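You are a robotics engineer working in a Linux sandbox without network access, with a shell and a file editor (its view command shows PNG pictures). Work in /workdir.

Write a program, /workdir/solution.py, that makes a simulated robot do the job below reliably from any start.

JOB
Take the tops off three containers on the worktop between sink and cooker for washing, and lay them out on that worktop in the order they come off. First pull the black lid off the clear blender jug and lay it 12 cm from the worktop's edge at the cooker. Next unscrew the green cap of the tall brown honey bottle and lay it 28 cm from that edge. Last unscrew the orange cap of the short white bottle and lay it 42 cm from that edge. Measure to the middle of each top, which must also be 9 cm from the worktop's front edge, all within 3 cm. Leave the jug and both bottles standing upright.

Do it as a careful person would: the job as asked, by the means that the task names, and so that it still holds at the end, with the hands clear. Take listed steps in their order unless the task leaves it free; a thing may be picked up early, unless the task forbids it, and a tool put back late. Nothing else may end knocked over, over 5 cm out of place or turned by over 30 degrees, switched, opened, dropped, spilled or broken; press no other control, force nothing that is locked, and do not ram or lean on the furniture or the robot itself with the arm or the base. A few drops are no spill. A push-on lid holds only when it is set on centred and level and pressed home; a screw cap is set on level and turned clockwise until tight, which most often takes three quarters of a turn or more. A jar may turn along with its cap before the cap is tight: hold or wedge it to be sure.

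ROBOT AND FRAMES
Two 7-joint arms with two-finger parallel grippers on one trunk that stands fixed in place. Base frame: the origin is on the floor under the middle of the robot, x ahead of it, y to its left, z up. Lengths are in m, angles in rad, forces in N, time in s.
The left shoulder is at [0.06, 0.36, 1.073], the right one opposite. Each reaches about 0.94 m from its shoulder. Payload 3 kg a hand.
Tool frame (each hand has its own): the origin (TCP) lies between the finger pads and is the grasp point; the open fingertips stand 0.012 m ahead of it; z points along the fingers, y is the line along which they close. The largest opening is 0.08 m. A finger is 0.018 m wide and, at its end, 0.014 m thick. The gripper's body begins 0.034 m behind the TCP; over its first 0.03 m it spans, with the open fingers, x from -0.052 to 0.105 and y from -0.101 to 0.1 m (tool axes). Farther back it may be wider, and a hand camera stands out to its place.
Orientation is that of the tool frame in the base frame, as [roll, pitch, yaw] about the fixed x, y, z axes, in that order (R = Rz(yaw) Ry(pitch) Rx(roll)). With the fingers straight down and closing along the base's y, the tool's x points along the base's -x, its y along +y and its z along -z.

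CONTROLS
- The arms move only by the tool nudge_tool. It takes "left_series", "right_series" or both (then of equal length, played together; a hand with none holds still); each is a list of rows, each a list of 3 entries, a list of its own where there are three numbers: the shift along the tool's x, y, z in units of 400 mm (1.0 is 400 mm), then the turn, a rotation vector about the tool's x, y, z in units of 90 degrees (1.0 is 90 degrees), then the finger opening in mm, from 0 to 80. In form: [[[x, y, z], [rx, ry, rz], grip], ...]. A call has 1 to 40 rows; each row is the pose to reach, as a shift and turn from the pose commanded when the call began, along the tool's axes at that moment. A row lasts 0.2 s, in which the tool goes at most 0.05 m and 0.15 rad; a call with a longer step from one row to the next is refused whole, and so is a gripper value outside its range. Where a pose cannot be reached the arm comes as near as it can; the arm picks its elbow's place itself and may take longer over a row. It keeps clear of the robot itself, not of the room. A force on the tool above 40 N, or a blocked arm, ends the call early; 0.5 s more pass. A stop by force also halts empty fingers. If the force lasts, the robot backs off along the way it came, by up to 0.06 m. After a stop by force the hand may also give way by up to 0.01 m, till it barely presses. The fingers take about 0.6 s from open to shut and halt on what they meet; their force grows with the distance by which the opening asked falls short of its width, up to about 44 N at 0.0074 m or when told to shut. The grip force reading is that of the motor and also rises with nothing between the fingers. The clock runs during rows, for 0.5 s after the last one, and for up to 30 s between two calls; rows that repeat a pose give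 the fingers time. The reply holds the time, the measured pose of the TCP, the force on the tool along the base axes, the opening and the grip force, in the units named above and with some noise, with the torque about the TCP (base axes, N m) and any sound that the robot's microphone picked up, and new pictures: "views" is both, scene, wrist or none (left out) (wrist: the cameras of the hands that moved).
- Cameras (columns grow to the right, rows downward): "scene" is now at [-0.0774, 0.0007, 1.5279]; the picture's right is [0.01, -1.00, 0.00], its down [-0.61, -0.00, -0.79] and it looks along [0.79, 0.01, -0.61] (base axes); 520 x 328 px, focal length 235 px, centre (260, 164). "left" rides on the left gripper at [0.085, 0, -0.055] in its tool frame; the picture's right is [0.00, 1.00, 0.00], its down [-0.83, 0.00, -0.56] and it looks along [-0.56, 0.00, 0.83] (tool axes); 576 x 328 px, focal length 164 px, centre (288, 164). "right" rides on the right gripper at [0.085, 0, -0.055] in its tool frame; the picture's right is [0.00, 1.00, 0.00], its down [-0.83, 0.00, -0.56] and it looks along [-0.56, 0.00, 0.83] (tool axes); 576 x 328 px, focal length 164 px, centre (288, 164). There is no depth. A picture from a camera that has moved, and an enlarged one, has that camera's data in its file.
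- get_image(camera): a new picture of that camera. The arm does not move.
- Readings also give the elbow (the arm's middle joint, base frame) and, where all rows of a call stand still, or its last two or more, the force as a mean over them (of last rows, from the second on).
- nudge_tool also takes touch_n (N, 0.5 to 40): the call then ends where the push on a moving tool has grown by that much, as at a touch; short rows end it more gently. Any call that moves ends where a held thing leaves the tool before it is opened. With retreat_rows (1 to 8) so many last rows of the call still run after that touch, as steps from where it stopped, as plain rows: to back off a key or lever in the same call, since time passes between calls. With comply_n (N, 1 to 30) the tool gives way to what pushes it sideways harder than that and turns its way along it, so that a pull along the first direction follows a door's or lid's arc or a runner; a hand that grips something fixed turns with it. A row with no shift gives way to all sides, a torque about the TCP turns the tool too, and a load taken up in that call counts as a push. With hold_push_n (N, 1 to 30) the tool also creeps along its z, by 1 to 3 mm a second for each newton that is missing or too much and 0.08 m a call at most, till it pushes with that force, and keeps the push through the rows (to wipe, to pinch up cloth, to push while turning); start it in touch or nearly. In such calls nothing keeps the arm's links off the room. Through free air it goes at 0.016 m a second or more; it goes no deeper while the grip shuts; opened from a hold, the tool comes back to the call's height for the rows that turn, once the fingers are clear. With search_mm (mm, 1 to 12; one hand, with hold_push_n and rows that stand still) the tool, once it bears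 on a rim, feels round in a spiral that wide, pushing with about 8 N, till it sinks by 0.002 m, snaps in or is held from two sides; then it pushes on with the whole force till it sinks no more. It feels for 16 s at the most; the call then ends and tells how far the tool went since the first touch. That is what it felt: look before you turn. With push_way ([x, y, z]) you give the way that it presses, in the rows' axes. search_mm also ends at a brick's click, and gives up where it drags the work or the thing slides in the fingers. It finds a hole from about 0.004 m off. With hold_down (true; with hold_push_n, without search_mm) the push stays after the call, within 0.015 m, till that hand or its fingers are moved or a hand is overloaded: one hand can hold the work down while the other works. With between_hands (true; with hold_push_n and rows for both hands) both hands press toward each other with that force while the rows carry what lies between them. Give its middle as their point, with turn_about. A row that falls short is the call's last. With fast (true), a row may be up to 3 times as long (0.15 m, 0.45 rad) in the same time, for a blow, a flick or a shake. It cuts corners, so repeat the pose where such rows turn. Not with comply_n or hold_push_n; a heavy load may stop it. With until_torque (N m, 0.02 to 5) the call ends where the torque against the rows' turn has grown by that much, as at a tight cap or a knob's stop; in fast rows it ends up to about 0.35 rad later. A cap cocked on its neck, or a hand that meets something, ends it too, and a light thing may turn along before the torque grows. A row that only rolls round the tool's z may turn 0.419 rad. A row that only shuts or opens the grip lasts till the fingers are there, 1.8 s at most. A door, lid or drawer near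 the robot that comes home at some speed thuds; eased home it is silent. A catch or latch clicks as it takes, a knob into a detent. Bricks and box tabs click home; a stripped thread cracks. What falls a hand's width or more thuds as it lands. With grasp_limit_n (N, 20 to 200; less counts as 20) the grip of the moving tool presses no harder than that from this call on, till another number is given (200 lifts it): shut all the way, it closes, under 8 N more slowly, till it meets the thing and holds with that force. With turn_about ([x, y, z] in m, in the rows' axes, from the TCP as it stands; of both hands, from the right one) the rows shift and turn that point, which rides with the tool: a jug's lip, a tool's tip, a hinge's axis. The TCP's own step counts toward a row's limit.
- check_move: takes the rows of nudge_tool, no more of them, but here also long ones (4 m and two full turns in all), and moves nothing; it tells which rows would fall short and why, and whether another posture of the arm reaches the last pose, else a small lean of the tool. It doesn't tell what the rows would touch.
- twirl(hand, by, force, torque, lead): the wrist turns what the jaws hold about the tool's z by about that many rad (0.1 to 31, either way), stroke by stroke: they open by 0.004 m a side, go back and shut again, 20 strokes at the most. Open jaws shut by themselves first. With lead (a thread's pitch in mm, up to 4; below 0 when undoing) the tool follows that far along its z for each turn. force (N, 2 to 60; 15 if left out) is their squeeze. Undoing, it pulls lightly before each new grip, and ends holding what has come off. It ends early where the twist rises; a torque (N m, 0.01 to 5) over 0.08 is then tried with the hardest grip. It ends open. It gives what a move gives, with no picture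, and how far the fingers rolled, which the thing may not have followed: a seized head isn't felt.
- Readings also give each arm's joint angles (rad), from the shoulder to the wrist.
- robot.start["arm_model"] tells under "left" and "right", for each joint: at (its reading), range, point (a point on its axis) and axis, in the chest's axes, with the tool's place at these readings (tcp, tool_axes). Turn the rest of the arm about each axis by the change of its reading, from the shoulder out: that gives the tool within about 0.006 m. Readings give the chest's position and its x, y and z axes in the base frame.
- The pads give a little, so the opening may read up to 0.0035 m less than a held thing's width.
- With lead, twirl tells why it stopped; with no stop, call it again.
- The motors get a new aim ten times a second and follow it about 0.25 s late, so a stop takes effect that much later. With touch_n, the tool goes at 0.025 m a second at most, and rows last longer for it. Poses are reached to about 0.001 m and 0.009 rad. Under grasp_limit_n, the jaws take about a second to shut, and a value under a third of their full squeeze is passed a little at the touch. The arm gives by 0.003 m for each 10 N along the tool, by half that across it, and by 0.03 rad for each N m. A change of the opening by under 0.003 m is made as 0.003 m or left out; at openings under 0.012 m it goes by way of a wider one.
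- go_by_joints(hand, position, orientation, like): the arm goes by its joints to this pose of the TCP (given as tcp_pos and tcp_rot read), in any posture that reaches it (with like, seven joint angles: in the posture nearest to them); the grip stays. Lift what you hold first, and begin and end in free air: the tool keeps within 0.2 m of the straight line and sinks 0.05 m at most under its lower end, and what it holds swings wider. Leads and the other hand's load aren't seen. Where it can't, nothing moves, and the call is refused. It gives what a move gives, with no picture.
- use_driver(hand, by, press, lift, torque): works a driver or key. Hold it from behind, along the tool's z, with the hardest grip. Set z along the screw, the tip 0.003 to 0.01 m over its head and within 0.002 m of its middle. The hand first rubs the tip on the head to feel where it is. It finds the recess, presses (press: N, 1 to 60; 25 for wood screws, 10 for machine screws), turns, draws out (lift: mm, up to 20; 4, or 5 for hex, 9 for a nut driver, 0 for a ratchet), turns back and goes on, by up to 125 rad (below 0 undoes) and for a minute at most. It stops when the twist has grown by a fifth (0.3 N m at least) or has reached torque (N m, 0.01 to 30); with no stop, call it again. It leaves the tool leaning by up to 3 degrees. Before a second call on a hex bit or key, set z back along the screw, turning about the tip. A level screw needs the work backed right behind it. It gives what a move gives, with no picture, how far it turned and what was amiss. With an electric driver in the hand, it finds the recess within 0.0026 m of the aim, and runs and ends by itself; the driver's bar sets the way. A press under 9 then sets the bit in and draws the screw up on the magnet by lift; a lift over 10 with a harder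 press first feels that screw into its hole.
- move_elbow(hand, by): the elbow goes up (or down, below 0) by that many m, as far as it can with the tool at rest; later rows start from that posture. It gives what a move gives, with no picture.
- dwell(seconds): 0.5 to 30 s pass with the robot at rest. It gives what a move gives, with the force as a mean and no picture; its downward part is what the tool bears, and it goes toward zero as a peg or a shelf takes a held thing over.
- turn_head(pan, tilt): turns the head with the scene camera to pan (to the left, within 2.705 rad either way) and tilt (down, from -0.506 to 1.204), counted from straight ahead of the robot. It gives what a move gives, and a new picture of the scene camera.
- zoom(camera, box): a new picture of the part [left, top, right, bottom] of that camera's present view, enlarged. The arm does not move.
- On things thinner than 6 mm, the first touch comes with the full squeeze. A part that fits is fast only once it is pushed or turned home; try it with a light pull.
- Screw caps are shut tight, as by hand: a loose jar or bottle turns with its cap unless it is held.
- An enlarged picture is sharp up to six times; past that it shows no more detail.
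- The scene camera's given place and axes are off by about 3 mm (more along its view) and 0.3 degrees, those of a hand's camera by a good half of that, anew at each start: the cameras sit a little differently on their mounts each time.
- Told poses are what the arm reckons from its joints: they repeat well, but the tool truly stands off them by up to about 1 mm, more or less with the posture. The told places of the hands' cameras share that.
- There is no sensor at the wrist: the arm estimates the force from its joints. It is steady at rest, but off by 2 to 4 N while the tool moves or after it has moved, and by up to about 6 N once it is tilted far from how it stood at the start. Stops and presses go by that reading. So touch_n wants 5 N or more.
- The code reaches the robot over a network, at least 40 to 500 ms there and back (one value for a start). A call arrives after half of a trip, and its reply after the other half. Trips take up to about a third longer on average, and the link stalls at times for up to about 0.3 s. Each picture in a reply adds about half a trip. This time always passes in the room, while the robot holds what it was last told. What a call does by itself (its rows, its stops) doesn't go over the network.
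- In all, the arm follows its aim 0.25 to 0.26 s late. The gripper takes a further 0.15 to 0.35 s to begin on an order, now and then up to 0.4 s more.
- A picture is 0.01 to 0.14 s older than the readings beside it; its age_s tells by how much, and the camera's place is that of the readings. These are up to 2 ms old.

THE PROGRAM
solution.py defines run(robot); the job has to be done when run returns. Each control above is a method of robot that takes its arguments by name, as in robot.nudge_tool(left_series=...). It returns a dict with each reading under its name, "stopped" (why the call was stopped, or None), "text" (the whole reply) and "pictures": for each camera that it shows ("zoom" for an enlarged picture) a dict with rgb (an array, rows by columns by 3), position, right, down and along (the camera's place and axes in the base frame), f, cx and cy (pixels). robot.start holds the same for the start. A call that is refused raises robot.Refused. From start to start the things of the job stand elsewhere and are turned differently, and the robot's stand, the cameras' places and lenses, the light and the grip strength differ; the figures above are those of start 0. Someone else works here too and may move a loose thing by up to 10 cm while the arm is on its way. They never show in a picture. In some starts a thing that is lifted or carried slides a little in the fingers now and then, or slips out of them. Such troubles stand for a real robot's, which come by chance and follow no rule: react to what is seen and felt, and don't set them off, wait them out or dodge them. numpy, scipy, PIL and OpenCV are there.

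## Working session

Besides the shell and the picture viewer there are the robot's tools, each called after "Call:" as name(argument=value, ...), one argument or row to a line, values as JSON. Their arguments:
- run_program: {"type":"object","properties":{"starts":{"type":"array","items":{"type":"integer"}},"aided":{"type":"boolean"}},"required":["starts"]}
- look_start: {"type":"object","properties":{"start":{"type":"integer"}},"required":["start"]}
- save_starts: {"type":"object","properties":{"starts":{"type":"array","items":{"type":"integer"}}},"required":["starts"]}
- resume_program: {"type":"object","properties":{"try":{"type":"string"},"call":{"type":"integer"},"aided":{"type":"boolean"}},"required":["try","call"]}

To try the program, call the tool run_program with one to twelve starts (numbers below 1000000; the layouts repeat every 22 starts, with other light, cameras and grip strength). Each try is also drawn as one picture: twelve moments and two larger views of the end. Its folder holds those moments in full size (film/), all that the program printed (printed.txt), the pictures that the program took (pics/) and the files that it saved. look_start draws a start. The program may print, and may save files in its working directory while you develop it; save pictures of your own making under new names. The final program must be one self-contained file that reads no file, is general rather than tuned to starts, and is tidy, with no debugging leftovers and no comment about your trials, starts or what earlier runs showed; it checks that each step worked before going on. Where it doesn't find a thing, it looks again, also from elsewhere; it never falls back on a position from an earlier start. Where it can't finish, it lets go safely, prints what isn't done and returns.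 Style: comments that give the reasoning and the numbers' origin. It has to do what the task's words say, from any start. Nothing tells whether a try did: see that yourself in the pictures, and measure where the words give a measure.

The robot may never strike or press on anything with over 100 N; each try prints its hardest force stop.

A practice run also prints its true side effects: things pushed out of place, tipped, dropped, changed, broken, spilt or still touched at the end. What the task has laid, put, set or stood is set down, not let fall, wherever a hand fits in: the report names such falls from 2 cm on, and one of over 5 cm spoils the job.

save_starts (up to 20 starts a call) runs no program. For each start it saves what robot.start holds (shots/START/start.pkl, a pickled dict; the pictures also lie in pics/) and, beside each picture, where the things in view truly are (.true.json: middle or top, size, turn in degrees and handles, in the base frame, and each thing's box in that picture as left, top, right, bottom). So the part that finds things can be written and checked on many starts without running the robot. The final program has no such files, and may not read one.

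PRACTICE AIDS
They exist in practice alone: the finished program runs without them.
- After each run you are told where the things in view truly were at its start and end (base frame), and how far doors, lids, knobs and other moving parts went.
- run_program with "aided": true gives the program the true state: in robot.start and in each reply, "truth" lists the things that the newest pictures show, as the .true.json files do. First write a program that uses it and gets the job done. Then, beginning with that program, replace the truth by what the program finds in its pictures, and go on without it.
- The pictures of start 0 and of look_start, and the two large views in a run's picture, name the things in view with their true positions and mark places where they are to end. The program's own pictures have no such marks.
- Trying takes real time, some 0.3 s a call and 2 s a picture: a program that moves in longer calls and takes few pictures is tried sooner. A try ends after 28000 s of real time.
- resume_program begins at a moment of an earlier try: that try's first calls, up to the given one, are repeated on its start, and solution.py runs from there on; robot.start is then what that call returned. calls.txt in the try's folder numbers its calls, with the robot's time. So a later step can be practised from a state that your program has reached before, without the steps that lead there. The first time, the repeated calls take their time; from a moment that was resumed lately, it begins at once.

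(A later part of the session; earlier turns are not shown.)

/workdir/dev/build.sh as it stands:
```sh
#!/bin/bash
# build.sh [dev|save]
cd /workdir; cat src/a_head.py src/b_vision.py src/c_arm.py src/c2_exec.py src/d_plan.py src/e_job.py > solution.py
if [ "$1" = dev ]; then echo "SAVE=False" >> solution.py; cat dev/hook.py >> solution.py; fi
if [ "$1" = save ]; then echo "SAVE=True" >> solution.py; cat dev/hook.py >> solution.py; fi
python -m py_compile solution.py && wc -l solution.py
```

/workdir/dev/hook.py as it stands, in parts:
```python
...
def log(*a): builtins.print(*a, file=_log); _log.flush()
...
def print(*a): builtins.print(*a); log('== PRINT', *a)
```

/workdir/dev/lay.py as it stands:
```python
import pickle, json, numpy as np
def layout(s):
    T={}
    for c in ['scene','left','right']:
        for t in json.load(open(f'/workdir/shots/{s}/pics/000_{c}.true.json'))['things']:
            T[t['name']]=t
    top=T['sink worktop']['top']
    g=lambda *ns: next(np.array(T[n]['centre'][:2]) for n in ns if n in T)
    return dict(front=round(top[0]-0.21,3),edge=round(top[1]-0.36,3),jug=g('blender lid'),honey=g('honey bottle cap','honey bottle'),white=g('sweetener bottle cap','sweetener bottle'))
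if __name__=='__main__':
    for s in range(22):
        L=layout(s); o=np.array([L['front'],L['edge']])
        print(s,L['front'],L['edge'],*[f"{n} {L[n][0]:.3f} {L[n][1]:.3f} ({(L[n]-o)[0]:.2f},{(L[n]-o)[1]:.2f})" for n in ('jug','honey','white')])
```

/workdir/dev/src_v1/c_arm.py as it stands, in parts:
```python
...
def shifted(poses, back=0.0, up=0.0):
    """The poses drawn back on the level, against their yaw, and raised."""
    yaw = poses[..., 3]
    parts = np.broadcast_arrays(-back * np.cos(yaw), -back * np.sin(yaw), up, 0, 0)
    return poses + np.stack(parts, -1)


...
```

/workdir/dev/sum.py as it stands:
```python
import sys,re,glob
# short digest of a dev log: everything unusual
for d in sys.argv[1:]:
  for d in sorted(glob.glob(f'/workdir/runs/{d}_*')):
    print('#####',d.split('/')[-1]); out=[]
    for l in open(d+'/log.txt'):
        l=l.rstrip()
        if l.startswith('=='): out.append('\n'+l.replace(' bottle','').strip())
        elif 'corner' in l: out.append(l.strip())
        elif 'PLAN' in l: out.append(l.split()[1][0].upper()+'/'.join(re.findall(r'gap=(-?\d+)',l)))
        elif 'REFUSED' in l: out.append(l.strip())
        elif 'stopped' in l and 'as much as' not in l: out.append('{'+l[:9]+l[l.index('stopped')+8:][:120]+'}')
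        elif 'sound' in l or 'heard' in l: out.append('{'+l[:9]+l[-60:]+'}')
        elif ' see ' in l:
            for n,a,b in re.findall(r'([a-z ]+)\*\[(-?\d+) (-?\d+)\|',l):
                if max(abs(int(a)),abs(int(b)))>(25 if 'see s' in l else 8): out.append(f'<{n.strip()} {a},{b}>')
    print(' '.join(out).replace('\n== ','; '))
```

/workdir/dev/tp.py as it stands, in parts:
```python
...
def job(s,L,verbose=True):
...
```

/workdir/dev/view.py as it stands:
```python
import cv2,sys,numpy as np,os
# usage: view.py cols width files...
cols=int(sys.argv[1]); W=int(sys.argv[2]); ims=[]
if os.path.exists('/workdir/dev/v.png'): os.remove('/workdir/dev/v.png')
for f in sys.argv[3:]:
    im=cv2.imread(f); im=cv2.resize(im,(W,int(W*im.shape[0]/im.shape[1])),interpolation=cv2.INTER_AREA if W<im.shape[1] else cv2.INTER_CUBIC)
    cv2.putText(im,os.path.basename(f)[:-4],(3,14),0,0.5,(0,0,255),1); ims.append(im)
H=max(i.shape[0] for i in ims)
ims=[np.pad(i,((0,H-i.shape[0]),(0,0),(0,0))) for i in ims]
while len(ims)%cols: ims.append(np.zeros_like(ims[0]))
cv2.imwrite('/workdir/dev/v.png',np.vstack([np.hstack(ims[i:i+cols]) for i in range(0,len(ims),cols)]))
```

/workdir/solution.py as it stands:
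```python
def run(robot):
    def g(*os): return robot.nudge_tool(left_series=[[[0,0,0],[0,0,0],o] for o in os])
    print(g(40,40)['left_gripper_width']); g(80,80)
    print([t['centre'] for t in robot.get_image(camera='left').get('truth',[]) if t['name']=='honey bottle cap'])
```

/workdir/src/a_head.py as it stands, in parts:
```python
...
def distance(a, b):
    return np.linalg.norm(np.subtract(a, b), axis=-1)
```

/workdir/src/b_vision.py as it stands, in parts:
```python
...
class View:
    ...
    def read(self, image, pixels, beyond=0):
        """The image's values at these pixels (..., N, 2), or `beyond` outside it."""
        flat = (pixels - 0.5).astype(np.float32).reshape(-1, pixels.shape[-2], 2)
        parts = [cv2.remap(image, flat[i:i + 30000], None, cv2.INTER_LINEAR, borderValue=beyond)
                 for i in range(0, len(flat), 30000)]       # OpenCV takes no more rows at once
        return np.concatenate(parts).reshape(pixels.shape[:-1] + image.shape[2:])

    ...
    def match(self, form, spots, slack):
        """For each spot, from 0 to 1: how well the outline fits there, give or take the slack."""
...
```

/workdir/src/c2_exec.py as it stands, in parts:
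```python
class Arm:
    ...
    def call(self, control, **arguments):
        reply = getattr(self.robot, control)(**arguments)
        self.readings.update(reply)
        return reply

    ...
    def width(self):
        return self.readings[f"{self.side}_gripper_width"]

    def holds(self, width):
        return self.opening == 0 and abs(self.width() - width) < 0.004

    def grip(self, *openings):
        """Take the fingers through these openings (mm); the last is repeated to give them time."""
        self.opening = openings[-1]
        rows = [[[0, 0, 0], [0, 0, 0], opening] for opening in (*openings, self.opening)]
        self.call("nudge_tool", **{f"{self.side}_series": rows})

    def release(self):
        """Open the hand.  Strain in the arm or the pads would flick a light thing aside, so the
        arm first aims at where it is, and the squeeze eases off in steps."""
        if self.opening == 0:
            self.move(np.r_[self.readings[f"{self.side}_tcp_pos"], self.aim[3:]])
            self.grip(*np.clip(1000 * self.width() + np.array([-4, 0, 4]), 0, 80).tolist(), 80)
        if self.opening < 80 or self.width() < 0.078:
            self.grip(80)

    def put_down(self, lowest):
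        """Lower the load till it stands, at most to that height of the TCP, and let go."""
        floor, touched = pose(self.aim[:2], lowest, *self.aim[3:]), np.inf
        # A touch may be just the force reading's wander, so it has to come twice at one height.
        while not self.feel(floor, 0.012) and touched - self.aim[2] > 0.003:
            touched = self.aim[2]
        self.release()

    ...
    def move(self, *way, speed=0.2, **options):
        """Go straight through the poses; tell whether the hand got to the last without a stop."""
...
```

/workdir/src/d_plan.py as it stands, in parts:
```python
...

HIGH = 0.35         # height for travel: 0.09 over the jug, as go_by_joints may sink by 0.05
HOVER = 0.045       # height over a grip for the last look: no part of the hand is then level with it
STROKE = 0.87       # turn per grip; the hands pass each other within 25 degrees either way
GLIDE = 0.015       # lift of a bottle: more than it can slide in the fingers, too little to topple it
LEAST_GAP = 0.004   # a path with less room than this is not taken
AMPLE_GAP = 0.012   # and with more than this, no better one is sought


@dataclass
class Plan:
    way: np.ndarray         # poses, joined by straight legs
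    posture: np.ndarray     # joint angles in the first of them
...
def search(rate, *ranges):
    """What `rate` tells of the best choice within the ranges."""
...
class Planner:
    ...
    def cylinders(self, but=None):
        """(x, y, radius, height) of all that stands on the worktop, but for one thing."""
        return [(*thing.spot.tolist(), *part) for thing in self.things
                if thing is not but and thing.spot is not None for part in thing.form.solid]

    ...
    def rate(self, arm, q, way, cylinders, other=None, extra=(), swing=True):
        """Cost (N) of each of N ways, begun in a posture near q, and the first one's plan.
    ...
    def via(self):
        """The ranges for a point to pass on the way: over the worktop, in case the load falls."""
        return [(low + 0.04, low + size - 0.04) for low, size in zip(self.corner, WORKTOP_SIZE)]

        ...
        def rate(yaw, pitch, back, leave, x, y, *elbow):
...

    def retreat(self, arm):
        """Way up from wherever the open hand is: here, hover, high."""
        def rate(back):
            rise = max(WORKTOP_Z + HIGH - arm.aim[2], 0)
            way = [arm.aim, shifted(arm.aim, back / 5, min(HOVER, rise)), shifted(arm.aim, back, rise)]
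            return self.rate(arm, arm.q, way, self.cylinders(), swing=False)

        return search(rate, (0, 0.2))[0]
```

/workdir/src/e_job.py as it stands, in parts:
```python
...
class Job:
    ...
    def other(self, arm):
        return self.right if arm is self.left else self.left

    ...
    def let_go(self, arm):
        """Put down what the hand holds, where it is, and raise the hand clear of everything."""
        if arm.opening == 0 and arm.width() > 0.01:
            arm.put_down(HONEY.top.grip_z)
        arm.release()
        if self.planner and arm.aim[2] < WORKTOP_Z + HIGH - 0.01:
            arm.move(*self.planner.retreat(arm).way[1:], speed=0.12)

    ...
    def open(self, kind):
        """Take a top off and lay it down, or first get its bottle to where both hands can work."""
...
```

```bash
cd /workdir && wc -l dev/o1.txt; sed 's/\[\([-0-9. ]*\)\]/(\1)/' dev/o1.txt | awk -F')' '{split($2,a," "); if (a[2]+0<8) print}' | cut -c1-210; python - <<'E'
def sub(f, a, b):
    s=open(f).read(); assert s.count(a)==1, (f,a,s.count(a)); open(f,'w').write(s.replace(a,b))
f='src/c2_exec.py'
s=open(f).read(); a=s.index('    def holds(self'); b=s.index('    def put_down')
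s=s[:a]+'''    def holds(self, width):
        """Whether the fingers are shut on something that wide."""
        if self.opening == 0 and self.readings[f"{self.side}_grasp_force"] < 15:
            self.grip(0)        # a slack grip: where the fingers end up tells what they still have
        return self.opening == 0 and abs(self.width() - width) < 0.004

    def grip(self, opening):
        self.opening = opening
        self.call("nudge_tool", **{f"{self.side}_series": [[[0, 0, 0], [0, 0, 0], opening]] * 2})

    def release(self):
        """Open the hand without shifting what it held: take the strain out of the arm by aiming
        at where it is, and let the pads come free before the fingers open wide."""
        if self.opening == 0 and self.width() > 0.01:
            self.move(np.r_[self.readings[f"{self.side}_tcp_pos"], self.aim[3:]])
            self.grip(min(1000 * self.width() + 6, 80))
        if self.width() < 0.078:
            self.grip(80)

'''+s[b:]
open(f,'w').write(s)
f='src/d_plan.py'
s=open(f).read(); a=s.index('HIGH = 0.35'); b=s.index('@dataclass\nclass Plan')
s=s[:a]+'''HIGH = 0.35         # height for travel: 0.09 over the jug, as go_by_joints may sink by 0.05
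HOVER = 0.045       # height over a grip for the last look; all of the hand is then above the thing
# The fingers reach 0.02 down a bottle.  Should it slip out when lifted a little more than that,
# it lands upright and clear of them, instead of being dragged over by its top.
GLIDE = 0.025
STROKE = 0.87       # turn per grip; the hands pass each other within 25 degrees either way
LEAST_GAP = 0.004   # a path with less room than this is not taken
AMPLE_GAP = 0.012   # and with more than this, no better one is sought


'''+s[b:]
a=s.index('        def rate(back):')
s=s[:a]+'''        def rate(x, y):
            rise = max(WORKTOP_Z + HIGH - arm.aim[2], 0)
            aside = np.c_[x, y, np.zeros((len(x), 3))]
            way = [arm.aim, shifted(arm.aim + aside / 5, up=min(HOVER, rise)),
                   shifted(arm.aim + aside, up=rise)]
            return self.rate(arm, arm.q, way, self.cylinders(), other, swing=False)

        return search(rate, (-0.2, 0.1), (-0.2, 0.2))[0]
'''
s=s.replace('def retreat(self, arm):','def retreat(self, arm, other):').replace('(low + 0.04, low + size - 0.04)','(low + 0.06, low + size - 0.04)')
open(f,'w').write(s)
sub('src/e_job.py','self.planner.retreat(arm)','self.planner.retreat(arm, self.other(arm))')
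E
```

```text
56 dev/o1.txt
   moved white (0.19 0.64) 44 6 lid 18[12,38] | go 40[28,70] @0.10,0.48 t 37 h 30[4,0] lay 26[39,89] back 40[46,75] | go 11<18>[15,75] @0.05,0.33 t 15 h 30[-7,0] lay 25[55,90] back 6<18>[6,75] 62s
   moved honey (0.13 0.56) 51 -5 lid 18[11,48] | t 37 h 29[9,0] lay 26[119,91] | go -3<18>[20,73] @0.05,0.33 t 15 h 29[-10,0] lay 26[37,91] back -5<18>[14,75] 46s
   moved honey (0.33 0.37) 68 7 lid 17[17,63] | go 7<3>[-20,69] @0.13,0.56 t 40 h 27[21,0] lay 26[128,90] back 12<10>[-39,57] | go 40[25,37] @0.09,0.57 t 38 h 15[24,0] lay 26[52,90] back 40[23,37] 46s
```

```bash
cd /workdir && for d in runs/01[1256]_*; do grep TRUE $d/log.txt | grep -v 'fork\|spoon\|honey bottle\|sweetener\|blender lid' | sed 's/ *TRUE //' | awk -F'[' -v d=$d '{n[$1]++; l[$1]=l[$1] " | " $2} END{for(k in n) if(n[k]>1) print d, k, n[k], substr(l[k],1,120)}'; done | head -20; grep -h TRUE runs/016_*/log.txt | sed 's/ *TRUE //; s/\[.*//' | sort | uniq -c; python - <<'E'
import glob,re,collections,sys
sys.path.insert(0,'/workdir/dev')
from lay import layout
D=collections.defaultdict(list)
for d in glob.glob('/workdir/runs/01[1256]_*'):
    s=int(d.split('start')[1]); L=layout(s%22)
    for l in open(d+'/log.txt'):
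        m=re.match(r' *TRUE (.*) \[(.*)\]',l)
        if m and not re.search('fork|spoon|honey|sweet|blender',m[1]):
            c=eval(m[2]); D[m[1]].append((c[0]-L['front'],c[1]-L['edge'],c[2]-0.9))
import numpy as np
for k,v in D.items(): v=np.array(v); print(k,len(v),v.min(0).round(2),v.max(0).round(2))
E
```

```text
     10 blender jug 
     50 blender lid 
     77 honey bottle 
     97 honey bottle cap 
     10 soap dispenser 
     66 sweetener bottle 
     95 sweetener bottle cap 
     10 travel cup 
     10 travel cup lid 
     10 wooden block 
travel cup lid 32 [0.49 0.24 0.11] [0.51 0.35 0.11]
wooden block 32 [0.47 0.1  0.09] [0.49 0.21 0.09]
travel cup 32 [0.49 0.24 0.05] [0.51 0.35 0.05]
soap dispenser 32 [0.49 0.66 0.07] [0.5  0.66 0.07]
```

```bash
cd /workdir && pkill -f tp.py; cat > dev/inject.py <<'E'
# ---- dev fault injection, by start number
import os
SC = int(os.getcwd().split('start')[-1]) % 10
_done = set(); _rg = np.random.default_rng(SC); _skip = [0]
def once(k):
    if k in _done: return False
    _done.add(k); log('== INJECT', k); return True
def off(job, t):
    while True:
        a = _rg.uniform(0, 7); p = t.spot + _rg.uniform(0.06, 0.1) * np.array([np.cos(a), np.sin(a)]); d = p - job.planner.corner
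        if 0.07 < d[0] < 0.36 and 0.1 < d[1] < 0.66 and all(distance(p, o.spot) > 0.14 for o in job.things if o is not t): return p
_open = Job.open
def open_(self, kind):
    t = self.containers[kind]
    if SC in (0, 1) and once('belief ' + t.form.name): t.spot = off(self, t); t.doubt = 0.004; _skip[0] = SC
    return _open(self, kind)
Job.open = open_
_unch = Job.unchanged
def unch(self, *a):
    if _skip[0]: _skip[0] -= 1; return True
    return _unch(self, *a)
Job.unchanged = unch
_deliver = Job.deliver
def deliver(self, arm, load, way, way_up):
    n = load.form.name; top = n in ('lid', 'green cap', 'orange cap'); k = None
    if SC == 2 and top: k = 1 if n == 'lid' else 0
    if SC == 3 and top: k = len(way) - 1
    if SC == 4 and not top: k = 2
    if SC == 5 and top: k = 1 if n == 'lid' else 0
    if k is not None and once('drop ' + n):
        for end, speed in way[:k]: arm.move(end, speed=speed)
        if SC == 5:
            d = way[-1][0][:2] - arm.aim[:2]; d = d / np.linalg.norm(d) * (0.06 if n == 'lid' else 0.018)
            arm.move(arm.aim + (*d, 0, 0, 0))
        arm.grip(1000 * arm.width() + 3); arm.grip(0)
    if SC == 6 and top and once('mislay ' + n):
        d = np.array([0.0, 0.0, 0, 0, 0]); d[:2] = {'lid': (0.0, 0.05), 'green cap': (0.05, 0.0), 'orange cap': (-0.04, -0.03)}[n]
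        goal = way[-1][0][:2]; look = self.look; self.look = lambda *a: []
        _deliver(self, arm, load, way[:-1] + [(way[-1][0] + d, 0.12)], [way_up[0] + d, *way_up[1:]]); del self.look
        load.spot, load.doubt = goal, 0.004; return
    return _deliver(self, arm, load, way, way_up)
Job.deliver = deliver
E
dev/build.sh dev; cat dev/inject.py >> solution.py
```

```text
1151 solution.py
```

Call:
run_program(
  starts=[200,201,202,203,204,205,206],
  aided=true,
)

```text
start 200: the program ran to its end; ended at 435 s after 244 calls; force stops 0; side effects: none; picture: runs/019_start200/film.png
truly, at the start (base frame, m): blender lid middle [0.8, -0.052, 1.14], turned -105.0 degrees; sink worktop top [0.73, 0.07, 0.9], turned -90.0 degrees; honey bottle middle [0.768, 0.111, 1.006], turned -94.0 degrees; honey bottle cap middle [0.768, 0.111, 1.108], turned -94.0 degrees; sweetener bottle middle [0.878, 0.308, 0.958], turned 35.0 degrees; sweetener bottle cap middle [0.878, 0.308, 1.011], turned 35.0 degrees
truly, at the end (base frame, m): blender lid middle [0.612, -0.168, 0.918], turned -105.0 degrees; sink worktop top [0.73, 0.07, 0.9], turned -90.0 degrees; honey bottle middle [0.768, 0.112, 1.006], turned -94.0 degrees; honey bottle cap middle [0.612, -0.008, 0.908], turned -71.0 degrees; sweetener bottle middle [0.878, 0.308, 0.958], turned 36.0 degrees; sweetener bottle cap middle [0.612, 0.131, 0.908], turned -34.0 degrees; front left burner knob middle [0.481, -0.38, 0.838], turned to 0.0 degrees (shut 0.0, open 160.0)
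truly, parts that move: cutlery drawer slides from 0 (shut) to 390 (open) mm: 0 at the start, 0 to 0 on the way, 0 at the end; front left burner knob turns from 0 (shut) to 160 (open) degrees: 0 at the start, 0 to 0 on the way, 0 at the end; back left burner knob turns from 0 (shut) to 160 (open) degrees: 0 at the start, 0 to 0 on the way, 0 at the end; soap dispenser pump slides from 0 (shut) to 13 (open) mm: -0 at the start, -0 to -0 on the way, -0 at the end; utensil drawer slides from 0 (shut) to 390 (open) mm: 0 at the start, 0 to 0 on the way, 0 at the end; cold tap turns from 0 (shut) to 70 (open) degrees: 0 at the start, 0 to 0 on the way, 0 at the end; hot tap turns from 0 (shut) to 70 (open) degrees: 0 at the start, 0 to 0 on the way, 0 at the end
The three tops are laid out.

start 201: the program ran to its end; ended at 37 s after 18 calls; force stops 0; side effects: none; picture: runs/019_start201/film.png
truly, at the start (base frame, m): blender lid middle [0.8, -0.132, 1.14], turned -105.0 degrees; sink worktop top [0.73, 0.02, 0.9], turned -90.0 degrees; honey bottle middle [0.599, 0.264, 1.006], turned -126.0 degrees; honey bottle cap middle [0.599, 0.264, 1.108], turned -126.0 degrees; sweetener bottle middle [0.845, 0.103, 0.958], turned 179.0 degrees; sweetener bottle cap middle [0.845, 0.103, 1.011], turned 179.0 degrees; blender jug middle [0.8, -0.159, 1.015], turned -90.0 degrees
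truly, at the end (base frame, m): blender lid middle [0.8, -0.132, 1.14], turned -105.0 degrees; sink worktop top [0.73, 0.02, 0.9], turned -90.0 degrees; honey bottle middle [0.599, 0.264, 1.006], turned -126.0 degrees; honey bottle cap middle [0.599, 0.264, 1.108], turned -126.0 degrees; sweetener bottle middle [0.845, 0.103, 0.958], turned 179.0 degrees; sweetener bottle cap middle [0.845, 0.103, 1.011], turned 179.0 degrees
A try to take off the lid and lay it down failed: there is no room to carry the lid.
A try to take off the lid and lay it down failed: there is no room to carry the lid.
A try to take off the lid and lay it down failed: there is no room to carry the lid.
A try to take off the lid and lay it down failed: there is no room to carry the lid.
A try to take off the lid and lay it down failed: there is no room to carry the lid.
A try to take off the lid and lay it down failed: there is no room to carry the lid.
A try to take off the lid and lay it down failed: there is no room to carry the lid.
A try to take off the lid and lay it down failed: there is no room to carry the lid.
A try to take off the lid and lay it down failed: there is no room to carry the lid.
A try to take off the lid and lay it down failed: there is no room to carry the lid.
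Not done: take off the lid and lay it down; take off the green cap and lay it down; take off the orange cap and lay it down; look all over.

start 202: the program ran to its end; ended at 521 s after 324 calls; force stops 0; side effects: honey bottle was pushed out of place; picture: runs/019_start202/film.png
truly, at the start (base frame, m): blender lid middle [0.85, -0.142, 1.14], turned -105.0 degrees; sink worktop top [0.78, 0.02, 0.9], turned -90.0 degrees; honey bottle middle [0.873, 0.166, 1.006], turned -70.0 degrees; honey bottle cap middle [0.873, 0.166, 1.108], turned -70.0 degrees; sweetener bottle middle [0.87, 0.274, 0.958], turned 19.0 degrees; sweetener bottle cap middle [0.87, 0.274, 1.011], turned 19.0 degrees
truly, at the end (base frame, m): blender lid middle [0.66, -0.218, 0.918], turned -106.0 degrees; sink worktop top [0.78, 0.02, 0.9], turned -90.0 degrees; honey bottle middle [0.651, 0.16, 1.006], turned -57.0 degrees; honey bottle cap middle [0.644, -0.067, 0.908], turned 137.0 degrees; sweetener bottle middle [0.87, 0.274, 0.958], turned 19.0 degrees; sweetener bottle cap middle [0.87, 0.274, 1.011], turned 19.0 degrees
truly, parts that move: cutlery drawer slides from 0 (shut) to 390 (open) mm: 0 at the start, 0 to 0 on the way, 0 at the end; front left burner knob turns from 0 (shut) to 160 (open) degrees: 0 at the start, 0 to 0 on the way, 0 at the end; back left burner knob turns from 0 (shut) to 160 (open) degrees: 0 at the start, 0 to 0 on the way, 0 at the end; soap dispenser pump slides from 0 (shut) to 13 (open) mm: -0 at the start, -0 to -0 on the way, -0 at the end; cold tap turns from 0 (shut) to 70 (open) degrees: 0 at the start, 0 to 0 on the way, 0 at the end; utensil drawer slides from 0 (shut) to 390 (open) mm: 0 at the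 start, 0 to 0 on the way, 0 at the end
A try to take off the lid and lay it down failed: the lid slipped from the fingers.
A try to take off the green cap and lay it down failed: the green cap slipped from the fingers.
A try to take off the green cap and lay it down failed: the green cap slipped from the fingers.
Not done: find the green cap; lay the green cap right; put the honey bottle back; take off the orange cap and lay it down; look all over.

start 203: the program ran to its end; ended at 372 s after 222 calls; force stops 0; side effects: honey bottle was pushed out of place; honey bottle/cap was dropped, not set down; blender lid was dropped, not set down; blender lid was let fall 22 cm into its place; honey bottle cap was let fall 23 cm into its place; picture: runs/019_start203/film.png
truly, at the start (base frame, m): blender lid middle [0.9, -0.21, 1.14], turned -105.0 degrees; sink worktop top [0.83, -0.03, 0.9], turned -90.0 degrees; honey bottle middle [0.803, -0.078, 1.006], turned -110.0 degrees; honey bottle cap middle [0.803, -0.078, 1.108], turned -110.0 degrees; sweetener bottle middle [0.755, 0.094, 0.958], turned 3.0 degrees; sweetener bottle cap middle [0.755, 0.094, 1.011], turned 3.0 degrees
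truly, at the end (base frame, m): blender lid middle [0.713, -0.266, 0.918], turned -105.0 degrees; sink worktop top [0.83, -0.03, 0.9], turned -90.0 degrees; honey bottle middle [0.7, 0.254, 1.006], turned -109.0 degrees; honey bottle cap middle [0.67, 0.074, 0.908], turned 17.0 degrees; sweetener bottle middle [0.755, 0.094, 0.958], turned 3.0 degrees; sweetener bottle cap middle [0.755, 0.094, 1.011], turned 3.0 degrees
truly, parts that move: front left burner knob turns from 0 (shut) to 160 (open) degrees: 0 at the start, 0 to 0 on the way, 0 at the end; cutlery drawer slides from 0 (shut) to 390 (open) mm: 0 at the start, 0 to 0 on the way, 0 at the end; back left burner knob turns from 0 (shut) to 160 (open) degrees: 0 at the start, 0 to 0 on the way, 0 at the end; oven knob turns from 0 (shut) to 200 (open) degrees: 0 at the start, 0 to 0 on the way, 0 at the end; soap dispenser pump slides from 0 (shut) to 13 (open) mm: -0 at the start, -0 to -0 on the way, -0 at the end; cold tap turns from 0 (shut) to 70 (open) degrees: 0 at the start, 0 to 0 on the way, 0 at the end
A try to take off the lid and lay it down failed: the lid slipped from the fingers.
A try to take off the green cap and lay it down failed: the green cap slipped from the fingers.
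Not done: lay the green cap right; put the honey bottle back; take off the orange cap and lay it down; look all over.

start 204: the program ran to its end; ended at 484 s after 243 calls; force stops 0; side effects: none; picture: runs/019_start204/film.png
truly, at the start (base frame, m): blender lid middle [0.85, -0.107, 1.14], turned -105.0 degrees; sink worktop top [0.78, 0.07, 0.9], turned -90.0 degrees; honey bottle middle [0.913, 0.152, 1.006], turned 129.0 degrees; honey bottle cap middle [0.913, 0.152, 1.108], turned 129.0 degrees; sweetener bottle middle [0.755, 0.245, 0.958], turned -77.0 degrees; sweetener bottle cap middle [0.755, 0.245, 1.011], turned -77.0 degrees
truly, at the end (base frame, m): blender lid middle [0.66, -0.166, 0.918], turned -105.0 degrees; sink worktop top [0.78, 0.07, 0.9], turned -90.0 degrees; honey bottle middle [0.913, 0.151, 1.006], turned 129.0 degrees; honey bottle cap middle [0.661, -0.006, 0.908], turned 131.0 degrees; sweetener bottle middle [0.755, 0.244, 0.958], turned -77.0 degrees; sweetener bottle cap middle [0.661, 0.135, 0.908], turned -82.0 degrees; front left burner knob middle [0.531, -0.38, 0.838], turned to 0.0 degrees (shut 0.0, open 160.0); back left burner knob middle [0.531, -0.465, 0.838], turned to 0.0 degrees (shut 0.0, open 160.0)
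truly, parts that move: cutlery drawer slides from 0 (shut) to 390 (open) mm: 0 at the start, 0 to 0 on the way, 0 at the end; front left burner knob turns from 0 (shut) to 160 (open) degrees: 0 at the start, 0 to 0 on the way, 0 at the end; back left burner knob turns from 0 (shut) to 160 (open) degrees: 0 at the start, 0 to 0 on the way, 0 at the end; soap dispenser pump slides from 0 (shut) to 13 (open) mm: -0 at the start, -0 to -0 on the way, -0 at the end; cold tap turns from 0 (shut) to 70 (open) degrees: 0 at the start, 0 to 0 on the way, 0 at the end; utensil drawer slides from 0 (shut) to 390 (open) mm: 0 at the start, 0 to 0 on the way, 0 at the end; hot tap turns from 0 (shut) to 70 (open) degrees: 0 at the start, 0 to 0 on the way, 0 at the end
A try to take off the green cap and lay it down failed: the honey bottle slipped from the fingers.
A try to put the honey bottle back failed: the open honey bottle slipped from the fingers.
The three tops are laid out.

start 205: the program ran to its end; ended at 194 s after 86 calls; force stops 0; side effects: blender lid was let fall 3 cm into its place; picture: runs/019_start205/film.png
truly, at the start (base frame, m): blender lid middle [0.9, -0.101, 1.14], turned -105.0 degrees; sink worktop top [0.83, 0.02, 0.9], turned -90.0 degrees; honey bottle middle [0.782, 0.166, 1.006], turned 45.0 degrees; honey bottle cap middle [0.782, 0.166, 1.108], turned 45.0 degrees; sweetener bottle middle [0.825, 0.302, 0.958], turned -60.0 degrees; sweetener bottle cap middle [0.825, 0.302, 1.011], turned -60.0 degrees
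truly, at the end (base frame, m): blender lid middle [0.86, -0.13, 1.149], turned -104.0 degrees; sink worktop top [0.83, 0.02, 0.9], turned -90.0 degrees; honey bottle middle [0.782, 0.166, 1.006], turned 45.0 degrees; honey bottle cap middle [0.782, 0.166, 1.108], turned 45.0 degrees; sweetener bottle middle [0.825, 0.302, 0.958], turned -60.0 degrees; sweetener bottle cap middle [0.825, 0.302, 1.011], turned -60.0 degrees
truly, parts that move: cutlery drawer slides from 0 (shut) to 390 (open) mm: 0 at the start, 0 to 0 on the way, 0 at the end
A try to take off the lid and lay it down failed: the lid slipped from the fingers.
Not done: take off the lid and lay it down; take off the green cap and lay it down; take off the orange cap and lay it down; look all over.

start 206: the program ran to its end; ended at 651 s after 301 calls; force stops 0; side effects: none; picture: runs/019_start206/film.png
truly, at the start (base frame, m): blender lid middle [0.85, -0.175, 1.14], turned -105.0 degrees; sink worktop top [0.78, -0.03, 0.9], turned -90.0 degrees; honey bottle middle [0.896, -0.044, 1.006], turned -20.0 degrees; honey bottle cap middle [0.896, -0.044, 1.108], turned -20.0 degrees; sweetener bottle middle [0.939, 0.285, 0.958], turned 7.0 degrees; sweetener bottle cap middle [0.939, 0.285, 1.011], turned 7.0 degrees; blender jug middle [0.85, -0.202, 1.015], turned -90.0 degrees
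truly, at the end (base frame, m): blender lid middle [0.661, -0.266, 0.918], turned -105.0 degrees; sink worktop top [0.78, -0.03, 0.9], turned -90.0 degrees; honey bottle middle [0.896, -0.044, 1.006], turned -20.0 degrees; honey bottle cap middle [0.661, -0.106, 0.908], turned 13.0 degrees; sweetener bottle middle [0.94, 0.286, 0.958], turned 4.0 degrees; sweetener bottle cap middle [0.661, 0.035, 0.908], turned -39.0 degrees
truly, parts that move: cutlery drawer slides from 0 (shut) to 390 (open) mm: 0 at the start, 0 to 0 on the way, 0 at the end; front left burner knob turns from 0 (shut) to 160 (open) degrees: 0 at the start, 0 to 0 on the way, 0 at the end; back left burner knob turns from 0 (shut) to 160 (open) degrees: 0 at the start, 0 to 0 on the way, 0 at the end; utensil drawer slides from 0 (shut) to 390 (open) mm: 0 at the start, 0 to 0 on the way, 0 at the end; soap dispenser pump slides from 0 (shut) to 13 (open) mm: -0 at the start, -0 to -0 on the way, -0 at the end; cold tap turns from 0 (shut) to 70 (open) degrees: 0 at the start, 0 to 0 on the way, 0 at the end; hot tap turns from 0 (shut) to 70 (open) degrees: 0 at the start, 0 to 0 on the way, 0 at the end
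The three tops are laid out.
```

```bash
cd /workdir && python dev/sum.py 019 | sed 's/the commanded pose is now the measured one//; s/ ; PRINT The three tops are laid out.//; s/PRINT A try to [a-z ]*failed://g; s/; let_go right //g' | cut -c1-900; F='s/ oF=[-0-9 ]*w=/ w=/; s/; the commanded pose[^h]*//; s/stopped in row/stop/; s/the force on the tool changed.*/TOUCH/; s/ q=[-0-9. ]*/ /'; echo -- 202; grep -n 'TRUE honey bottle cap' runs/019_start202/log.txt | tail -5; tail -42 runs/019_start202/log.txt | grep -v POSTURE| sed "$F" | cut -c1-200 | grep see | tail -5; echo -- 203;  grep 'TRUE honey bottle cap' runs/019_start203/log.txt | tail -3; tail -22 runs/019_start203/log.txt | grep -v POSTURE| sed "$F" | cut -c1-220; echo -- 205; grep 'TRUE blender lid' runs/019_start205/log.txt | tail -4;  tail -22 runs/019_start205/log.txt | grep -v POSTURE| sed "$F" | cut -c1-200
```

```text
##### 019_start200
corner 0.5225 -0.2866 2 3 ; INJECT belief jug ; carry jug C17 ; carry jug C17 ; INJECT belief honey O-7084/25 O40/30 ; carry honey C32 O-1197/30 O40/29 ; carry honey C39 O40/29 ; unscrew honey L27 ; carry open honey C35 ; INJECT belief white O-38/-452 O40/15 ; carry white C32 ; search_for white O-7219/-3875 O40/15 ; carry white C40 O40/15 ; unscrew white L27 ; carry open white C40 ; check_all
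##### 019_start201
corner 0.5203 -0.3363 0 4 ; INJECT belief jug ; carry jug C-34 C-34 ;  there is no room to carry the lid. ; let_go left ; carry jug C-34 C-34 ;  there is no room to carry the lid. ; let_go left ; carry jug C-34 C-34 ;  there is no room to carry the lid. ; let_go left ; carry jug C-34 C-34 ;  there is no room to carry the lid. ; let_go left ; carry jug C-34 C-34 ;  there is no room to carry the lid. ; let_go left ; carry jug C-34 C-34 ;  there is no room to carry the lid. ; let_go left ; carry jug C-34 C-34 ;  there is no room to carry the lid. ; let_go left ; carry jug C-34 C-34 ;  there is no room to carry the lid. ; let_go left ; carry jug C-34 C-34 ;  there is no room to carry the lid. ; let_go left ; carry jug C-34 C-34 ;  there is no room to carry the lid. ; let_go left ; PRINT Not done: take off the lid and lay it down; take off the green cap and lay it down; take off the orange ca
##### 019_start202
corner 0.5714 -0.3373 1 3 <white bottle 5,10> ; carry jug C17 ; INJECT drop lid ;  the lid slipped from the fingers. ; let_go left R40 ; search_for lid ; carry jug C17 O-6830/-738 O24/26 ; carry honey C40 O40/30 ; unscrew honey L27 ; INJECT drop green cap ;  the green cap slipped from the fingers. ; let_go left R40 ; search_for green cap O24/26 ; unscrew honey { 252.4 l in row 7 (left hand): the held thing left the tool; } ; let_go left R15 O40/30 ; unscrew honey L27 { 344.1 l in row 6 (left hand): the held thing left the tool; the commanded pose is now the measured one heard: thud} ;  the green cap slipped from the fingers. ; let_go left R40 ; search_for green cap ; carry green cap C40 ; search_for green cap ; carry green cap C39 ; search_for green cap ; carry green cap C40 ; search_for green cap ; carry green cap C40 ; search_for green cap ; carry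 green cap C40 ; search_for green cap ;
##### 019_start203
corner 0.6211 -0.3854 1 5 ; carry jug C18 ; INJECT drop lid {  55.9 r 5 g=0.1 q=0.17 -0.00 0.02 1.97 -0.50 0.57 -2.39  heard: thud} ;  the lid slipped from the fingers. ; let_go left R40 ; search_for lid ; carry lid C40 O-6395/10 O22/26 ; carry honey C39 O40/31 ; unscrew honey L27 ; INJECT drop green cap { 229.3 l 74 g=0.1 q=0.21 0.42 0.23 1.28 -0.07 1.45 -1.39  heard: thud} ;  the green cap slipped from the fingers. ; let_go left R40 ; search_for green cap ; carry green cap C29 R40 ; carry green cap C28 R40 ; carry green cap C28 R40 ; carry green cap C29 R40 ; carry green cap C27 R40 ; carry green cap C28 R40 ; carry green cap C29 R40 ; carry green cap C28 R40 ; carry green cap C28 R40 ; carry green cap C29 R40 ; PRINT Not done: lay the green cap right; put the honey back; take off the orange cap and lay it down; look all over.
##### 019_start204
corner 0.5707 -0.2852 1 5 ; carry jug C18 ; search_for lid O-6950/-1186 O23/26 ; carry honey C40 ; INJECT drop honey ;  the honey slipped from the fingers. ; let_go left R23 ; search_for honey O-46/32 O40/28 ; carry honey C40 O40/28 ; unscrew honey L27 ; carry open honey C34 ; INJECT drop open honey ;  the open honey slipped from the fingers. ; let_go left R24 ; search_for open honey ; carry open honey C40 O40/15 ; unscrew white L27 ; check_all
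##### 019_start205
corner 0.6227 -0.3360 3 4 <honey bottle 10,15> <white bottle 6,18> ; carry jug C18 ; INJECT drop lid ;  the lid slipped from the fingers. ; let_go left R40 ; search_for lid ; carry jug C18 ; carry jug C18 R14 ; carry jug C18 R14 ; carry jug C17 R14 ; carry jug C18 R14 ; carry jug C18 R14 ; carry jug C18 R14 ; carry jug C18 R14 ; carry jug C18 R14 ; PRINT Not done: take off the lid and lay it down; take off the green cap and lay it down; take off the orange cap and lay it down; look all over.
##### 019_start206
corner 0.5704 -0.3852 0 5 ; carry jug C17 ; INJECT mislay lid O-6956/-46 O24/26 ; carry honey C-1 C14 ; carry lid C40 O40/32 ; unscrew honey L27 ; INJECT mislay green cap ; carry open honey C-1 C17 ; carry green cap C32 ; carry open honey C-1 C16 O-7557/-7015 O39/15 ; carry white C40 O40/15 ; unscrew white L27 ; INJECT mislay orange cap ; carry open white C40 ; carry orange cap C37 ; carry open white C40 ; check_all
-- 202
213:      TRUE honey bottle cap [0.676, 0.171, 1.113] -136.0 8
221:      TRUE honey bottle cap [0.651, 0.16, 1.111] -132.0 0
267:      TRUE honey bottle cap [0.65, 0.163, 1.124] 168.0 0
269:      TRUE honey bottle cap [0.651, 0.164, 1.154] 168.0 0
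277:      TRUE honey bottle cap [0.644, -0.066, 0.91] 137.0 177
      see sZ open jug[1 -0|1.09|4] open honey bottle[-1 1|0.99|4] white bottle[0 1|0.97|6] lid[1 -1|0.80|7] green cap*[12 2|0.86|27]
      see r open jug[1 -0|0.83|4] open honey bottle[-1 1|0.57|4] white bottle[0 1|0.93|6] lid[1 -1|0.61|7] green cap*[-2 1|0.64|10]
      see rZ green cap-[-2 1|0.36|10]
      see r open jug-[1 -0|0.37|4] open honey bottle[-1 1|0.30|4] white bottle[0 1|0.93|6] lid[1 -1|0.49|7] green cap-[-2 1|0.20|10]
      see rZ green cap-[-2 1|0.51|10]
-- 203
      TRUE honey bottle cap [0.7, 0.255, 1.153] -171.0 0
      TRUE honey bottle cap [0.691, 0.099, 1.154] -132.0 2
      TRUE honey bottle cap [0.67, 0.074, 0.908] 17.0 180
      see r open jug-[0 -1|0.00|5] open honey bottle-[2 2|0.00|5] white bottle-[1 -0|0.25|5] lid-[-1 -1|0.26|7] green cap-[1 0|0.11|4]
      see rZ green cap-[1 0|0.30|4]
== let_go right
   PLAN retreat gap=40 at=0.675 0.042 1.250 yaw=-19 pitch=45 0s
 355.4 r nudge13  p=0.6751 0.0420 1.2498 F=2 0 -0 w=0.08 g=0.1 
      see r open jug[0 -1|0.79|5] open honey bottle*[-0 3|1.01|5] white bottle*[0 1|1.00|4] lid[-1 -1|0.69|7] green cap*[1 1|0.93|5]
      see rZ green cap*[-0 1|1.00|4]
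== carry green cap 
   PLAN carry gap=29 at=0.670 0.075 0.916 yaw=-23 pitch=45 2s
 359.5 r go_by 0  p=0.5335 0.1329 1.2499 F=1 -0 0 w=0.08 g=0.1 
      see r open jug[0 -1|0.68|5] open honey bottle*[2 2|1.17|5] white bottle*[2 -0|1.00|5] lid[-1 -1|0.72|7] green cap*[-1 1|0.97|5]
      see rZ green cap*[1 0|1.00|4]
 363.2 r nudge11  p=0.6529 0.0822 0.9614 F=0 0 1 w=0.08 g=0.1 
      see r open jug-[0 -1|0.00|5] open honey bottle-[2 2|0.00|5] white bottle-[2 -0|0.39|5] lid-[-1 -1|0.24|7] green cap-[1 0|0.15|4]
      see rZ green cap-[1 0|0.14|4]
== let_go right
   PLAN retreat gap=40 at=0.681 0.032 1.250 yaw=-23 pitch=45 1s
 367.8 r nudge13  p=0.6815 0.0315 1.2500 F=2 -1 -1 w=0.08 g=0.0 
      see r open jug[0 -1|0.85|5] open honey bottle[2 2|0.61|5] white bottle*[1 1|1.00|4] lid[-1 -1|0.71|7] green cap*[-0 2|0.98|4]
      see rZ green cap*[0 1|1.00|4]
 371.8 r go_by 0  p=0.4199 -0.4805 1.3299 F=1 -0 0 w=0.08 g=0.0 
== PRINT Not done: lay the green cap right; put the honey bottle back; take off the orange cap and lay it down; look all over.
-- 205
      TRUE blender lid [0.9, -0.101, 1.14] -105.0 0
      TRUE blender lid [0.899, -0.101, 1.179] -105.0 0
      TRUE blender lid [0.85, -0.131, 1.18] -105.0 0
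      TRUE blender lid [0.848, -0.132, 1.149] -105.0 0
 166.0 r go_by 0  p=0.8235 -0.1342 1.2498 F=1 1 0 w=0.0798 g=0.0 
      see r jug*[3 5|0.89|4] honey bottle[-1 -0|0.73|5] white bottle[-1 -0|0.83|6]
 168.4 r nudge 2  p=0.8389 -0.1290 1.2040 F=-1 1 0 w=0.0798 g=0.0 
      see r jug[3 5|0.49|4] honey bottle-[-1 -0|0.45|5] white bottle[-1 -0|0.63|6]
 172.7 r nudge10T p=0.8556 -0.1264 1.1675 F=1 -1 3 w=0.0798 g=0.1 stop 10 (right hand): TOUCH
== let_go right
   PLAN retreat gap=14 at=0.835 -0.131 1.250 yaw=8 pitch=54 1s
 175.3 r nudge 4  p=0.8350 -0.1311 1.2490 F=1 -0 -0 w=0.0798 g=0.1 
      see r jug[1 4|0.71|4] honey bottle[-1 -0|0.70|5] white bottle[-1 -0|0.78|6]
== carry jug 
   PLAN carry gap=18 at=0.859 -0.126 1.159 yaw=10 pitch=56 3s
 180.4 r go_by 0  p=0.8157 -0.1338 1.2491 F=2 0 1 w=0.0798 g=0.1 
      see r jug*[0 -0|0.97|3] honey bottle[-1 -0|0.72|5] white bottle[-1 -0|0.82|6]
 182.8 r nudge 2  p=0.8377 -0.1339 1.2048 F=-0 -0 0 w=0.0798 g=0.0 
      see r jug[0 -0|0.51|3] honey bottle-[-1 -0|0.34|5] white bottle[-1 -0|0.60|6]
 186.9 r nudge10T p=0.8549 -0.1311 1.1676 F=1 -2 0 w=0.0798 g=0.0 stop 10 (right hand): TOUCH
== let_go right
   PLAN retreat gap=14 at=0.834 -0.134 1.250 yaw=10 pitch=56 1s
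 189.5 r nudge 4  p=0.8337 -0.1341 1.2491 F=0 1 -0 w=0.0798 g=0.1 
      see r jug[-2 -0|0.67|3] honey bottle[-1 -0|0.68|5] white bottle[-1 -0|0.79|6]
 194.1 r go_by 0  p=0.4194 -0.4804 1.3306 F=-0 -1 0 w=0.0798 g=0.1 
== PRINT Not done: take off the lid and lay it down; take off the green cap and lay it down; take off the orange cap and lay it down; look all over.
```

```bash
cd /workdir && F='s/ oF=[-0-9 ]*w=/ w=/; s/; the commanded pose[^h]*//; s/stopped in row/stop/; s/the force on the tool changed.*/TOUCH/; s/ q=[-0-9. ]*/ /'; awk '/INJECT drop green/{f=1} f' runs/019_start202/log.txt | grep -v POSTURE | sed "$F" | sed 's/open jug[^ ]* [^ ]* //; s/white bottle.*lid[^ ]* [^ ]*//' | cut -c1-130 | grep -v 'see .Z' | head -62 | awk 'NR<8 || /TRUE|==|stop/ || NR>24 && NR<52'; ls runs/019_start203/pics | grep png | tail -6 | tr '\n' ' '; python dev/view.py 3 520 $(ls runs/019_start203/pics/*.png | tail -6) $(ls runs/019_start202/pics/*.png | tail -3)
```

```text
== INJECT drop green cap
      TRUE honey bottle cap [0.657, 0.161, 1.112] -131.0 0
 207.4 l nudge 2  p=0.6558 0.1611 1.1593 F=1 0 1 w=0.0378 g=0.0 
 209.0 l nudge 2  p=0.6558 0.1612 1.1593 F=1 0 1 w=0.0 g=35.7 
== PRINT A try to take off the green cap and lay it down failed: the green cap slipped from the fingers.
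== let_go left
 210.6 l nudge 2  p=0.6558 0.1611 1.1593 F=1 0 1 w=0.0801 g=0.0 
== let_go right
== search_for green cap
== unscrew honey bottle  
      see l honey bottle*[-5 1|0.87|5] 
 238.0 l nudge 2  p=0.6551 0.1624 1.1601 F=1 0 1 w=0.0519 g=0.2 
 240.6 l nudge10T p=0.6518 0.1627 1.1151 F=1 -0 0 w=0.0519 g=0.1 
 241.9 l nudge 2  p=0.6517 0.1623 1.1153 F=1 -0 0 w=0.0345 g=45.8 
      TRUE honey bottle cap [0.658, 0.167, 1.112] -114.0 1
 243.9 l nudge 7  p=0.6513 0.1610 1.1156 F=2 -5 0 w=0.0342 g=45.8 
      TRUE honey bottle cap [0.66, 0.163, 1.112] -116.0 0
 245.5 l nudge 2  p=0.6516 0.1608 1.1153 F=2 -0 0 w=0.0522 g=0.1 
 248.2 l nudge 7  p=0.6517 0.1625 1.1154 F=1 1 2 w=0.0522 g=0.1 
 250.1 l nudge 2  p=0.6520 0.1621 1.1154 F=0 3 1 w=0.0345 g=46.2 
      TRUE honey bottle [0.663, 0.165, 1.009] -56.0 8
      TRUE honey bottle cap [0.676, 0.171, 1.113] -136.0 8
 252.4 l nudge 7  p=0.6503 0.1581 1.1170 F=0 0 0 w=0.0 g=35.8 stop 7 (left hand): the held thing left the toolhe measured one
== let_go left
 254.1 l nudge 2  p=0.6503 0.1584 1.1170 F=1 1 -0 w=0.0798 g=0.0 
   PLAN retreat gap=15 at=0.632 0.167 1.250 yaw=42 pitch=90 1s
 256.6 l nudge 6  p=0.6321 0.1678 1.2488 F=1 -1 0 w=0.0798 g=0.0 
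 257.4 r nudge 1  p=0.6513 0.1622 0.9878 F=2 -2 -5 w=0.0633 g=37.3 
      TRUE honey bottle [0.651, 0.16, 1.006] -57.0 0
      TRUE honey bottle cap [0.651, 0.16, 1.111] -132.0 0
 258.5 r nudge 2  p=0.6514 0.1624 0.9886 F=2 -2 -2 w=0.0693 g=0.0 
 259.9 r nudge 2  p=0.6514 0.1624 0.9884 F=2 -2 -2 w=0.0801 g=0.1 
 261.5 r nudge 5  p=0.5847 0.1411 0.9891 F=4 -1 -3 w=0.0801 g=0.1 
 266.0 r nudge16  p=0.5325 -0.3744 1.2877 F=3 -2 -3 w=0.0801 g=0.1 
   PLAN opening gap=40 at=0.652 0.162 1.115 yaw=-17 pitch=90 | gap=30 at=0.577 0.152 0.985 yaw=8 pitch=0 1s
== unscrew honey bottle  
 268.7 l go_by 0  p=0.5944 0.1791 1.2502 F=1 -0 1 w=0.0798 g=0.0 
250_right.png 251_zoom.png 253_right.png 254_zoom.png 256_right.png 257_zoom.png 
```

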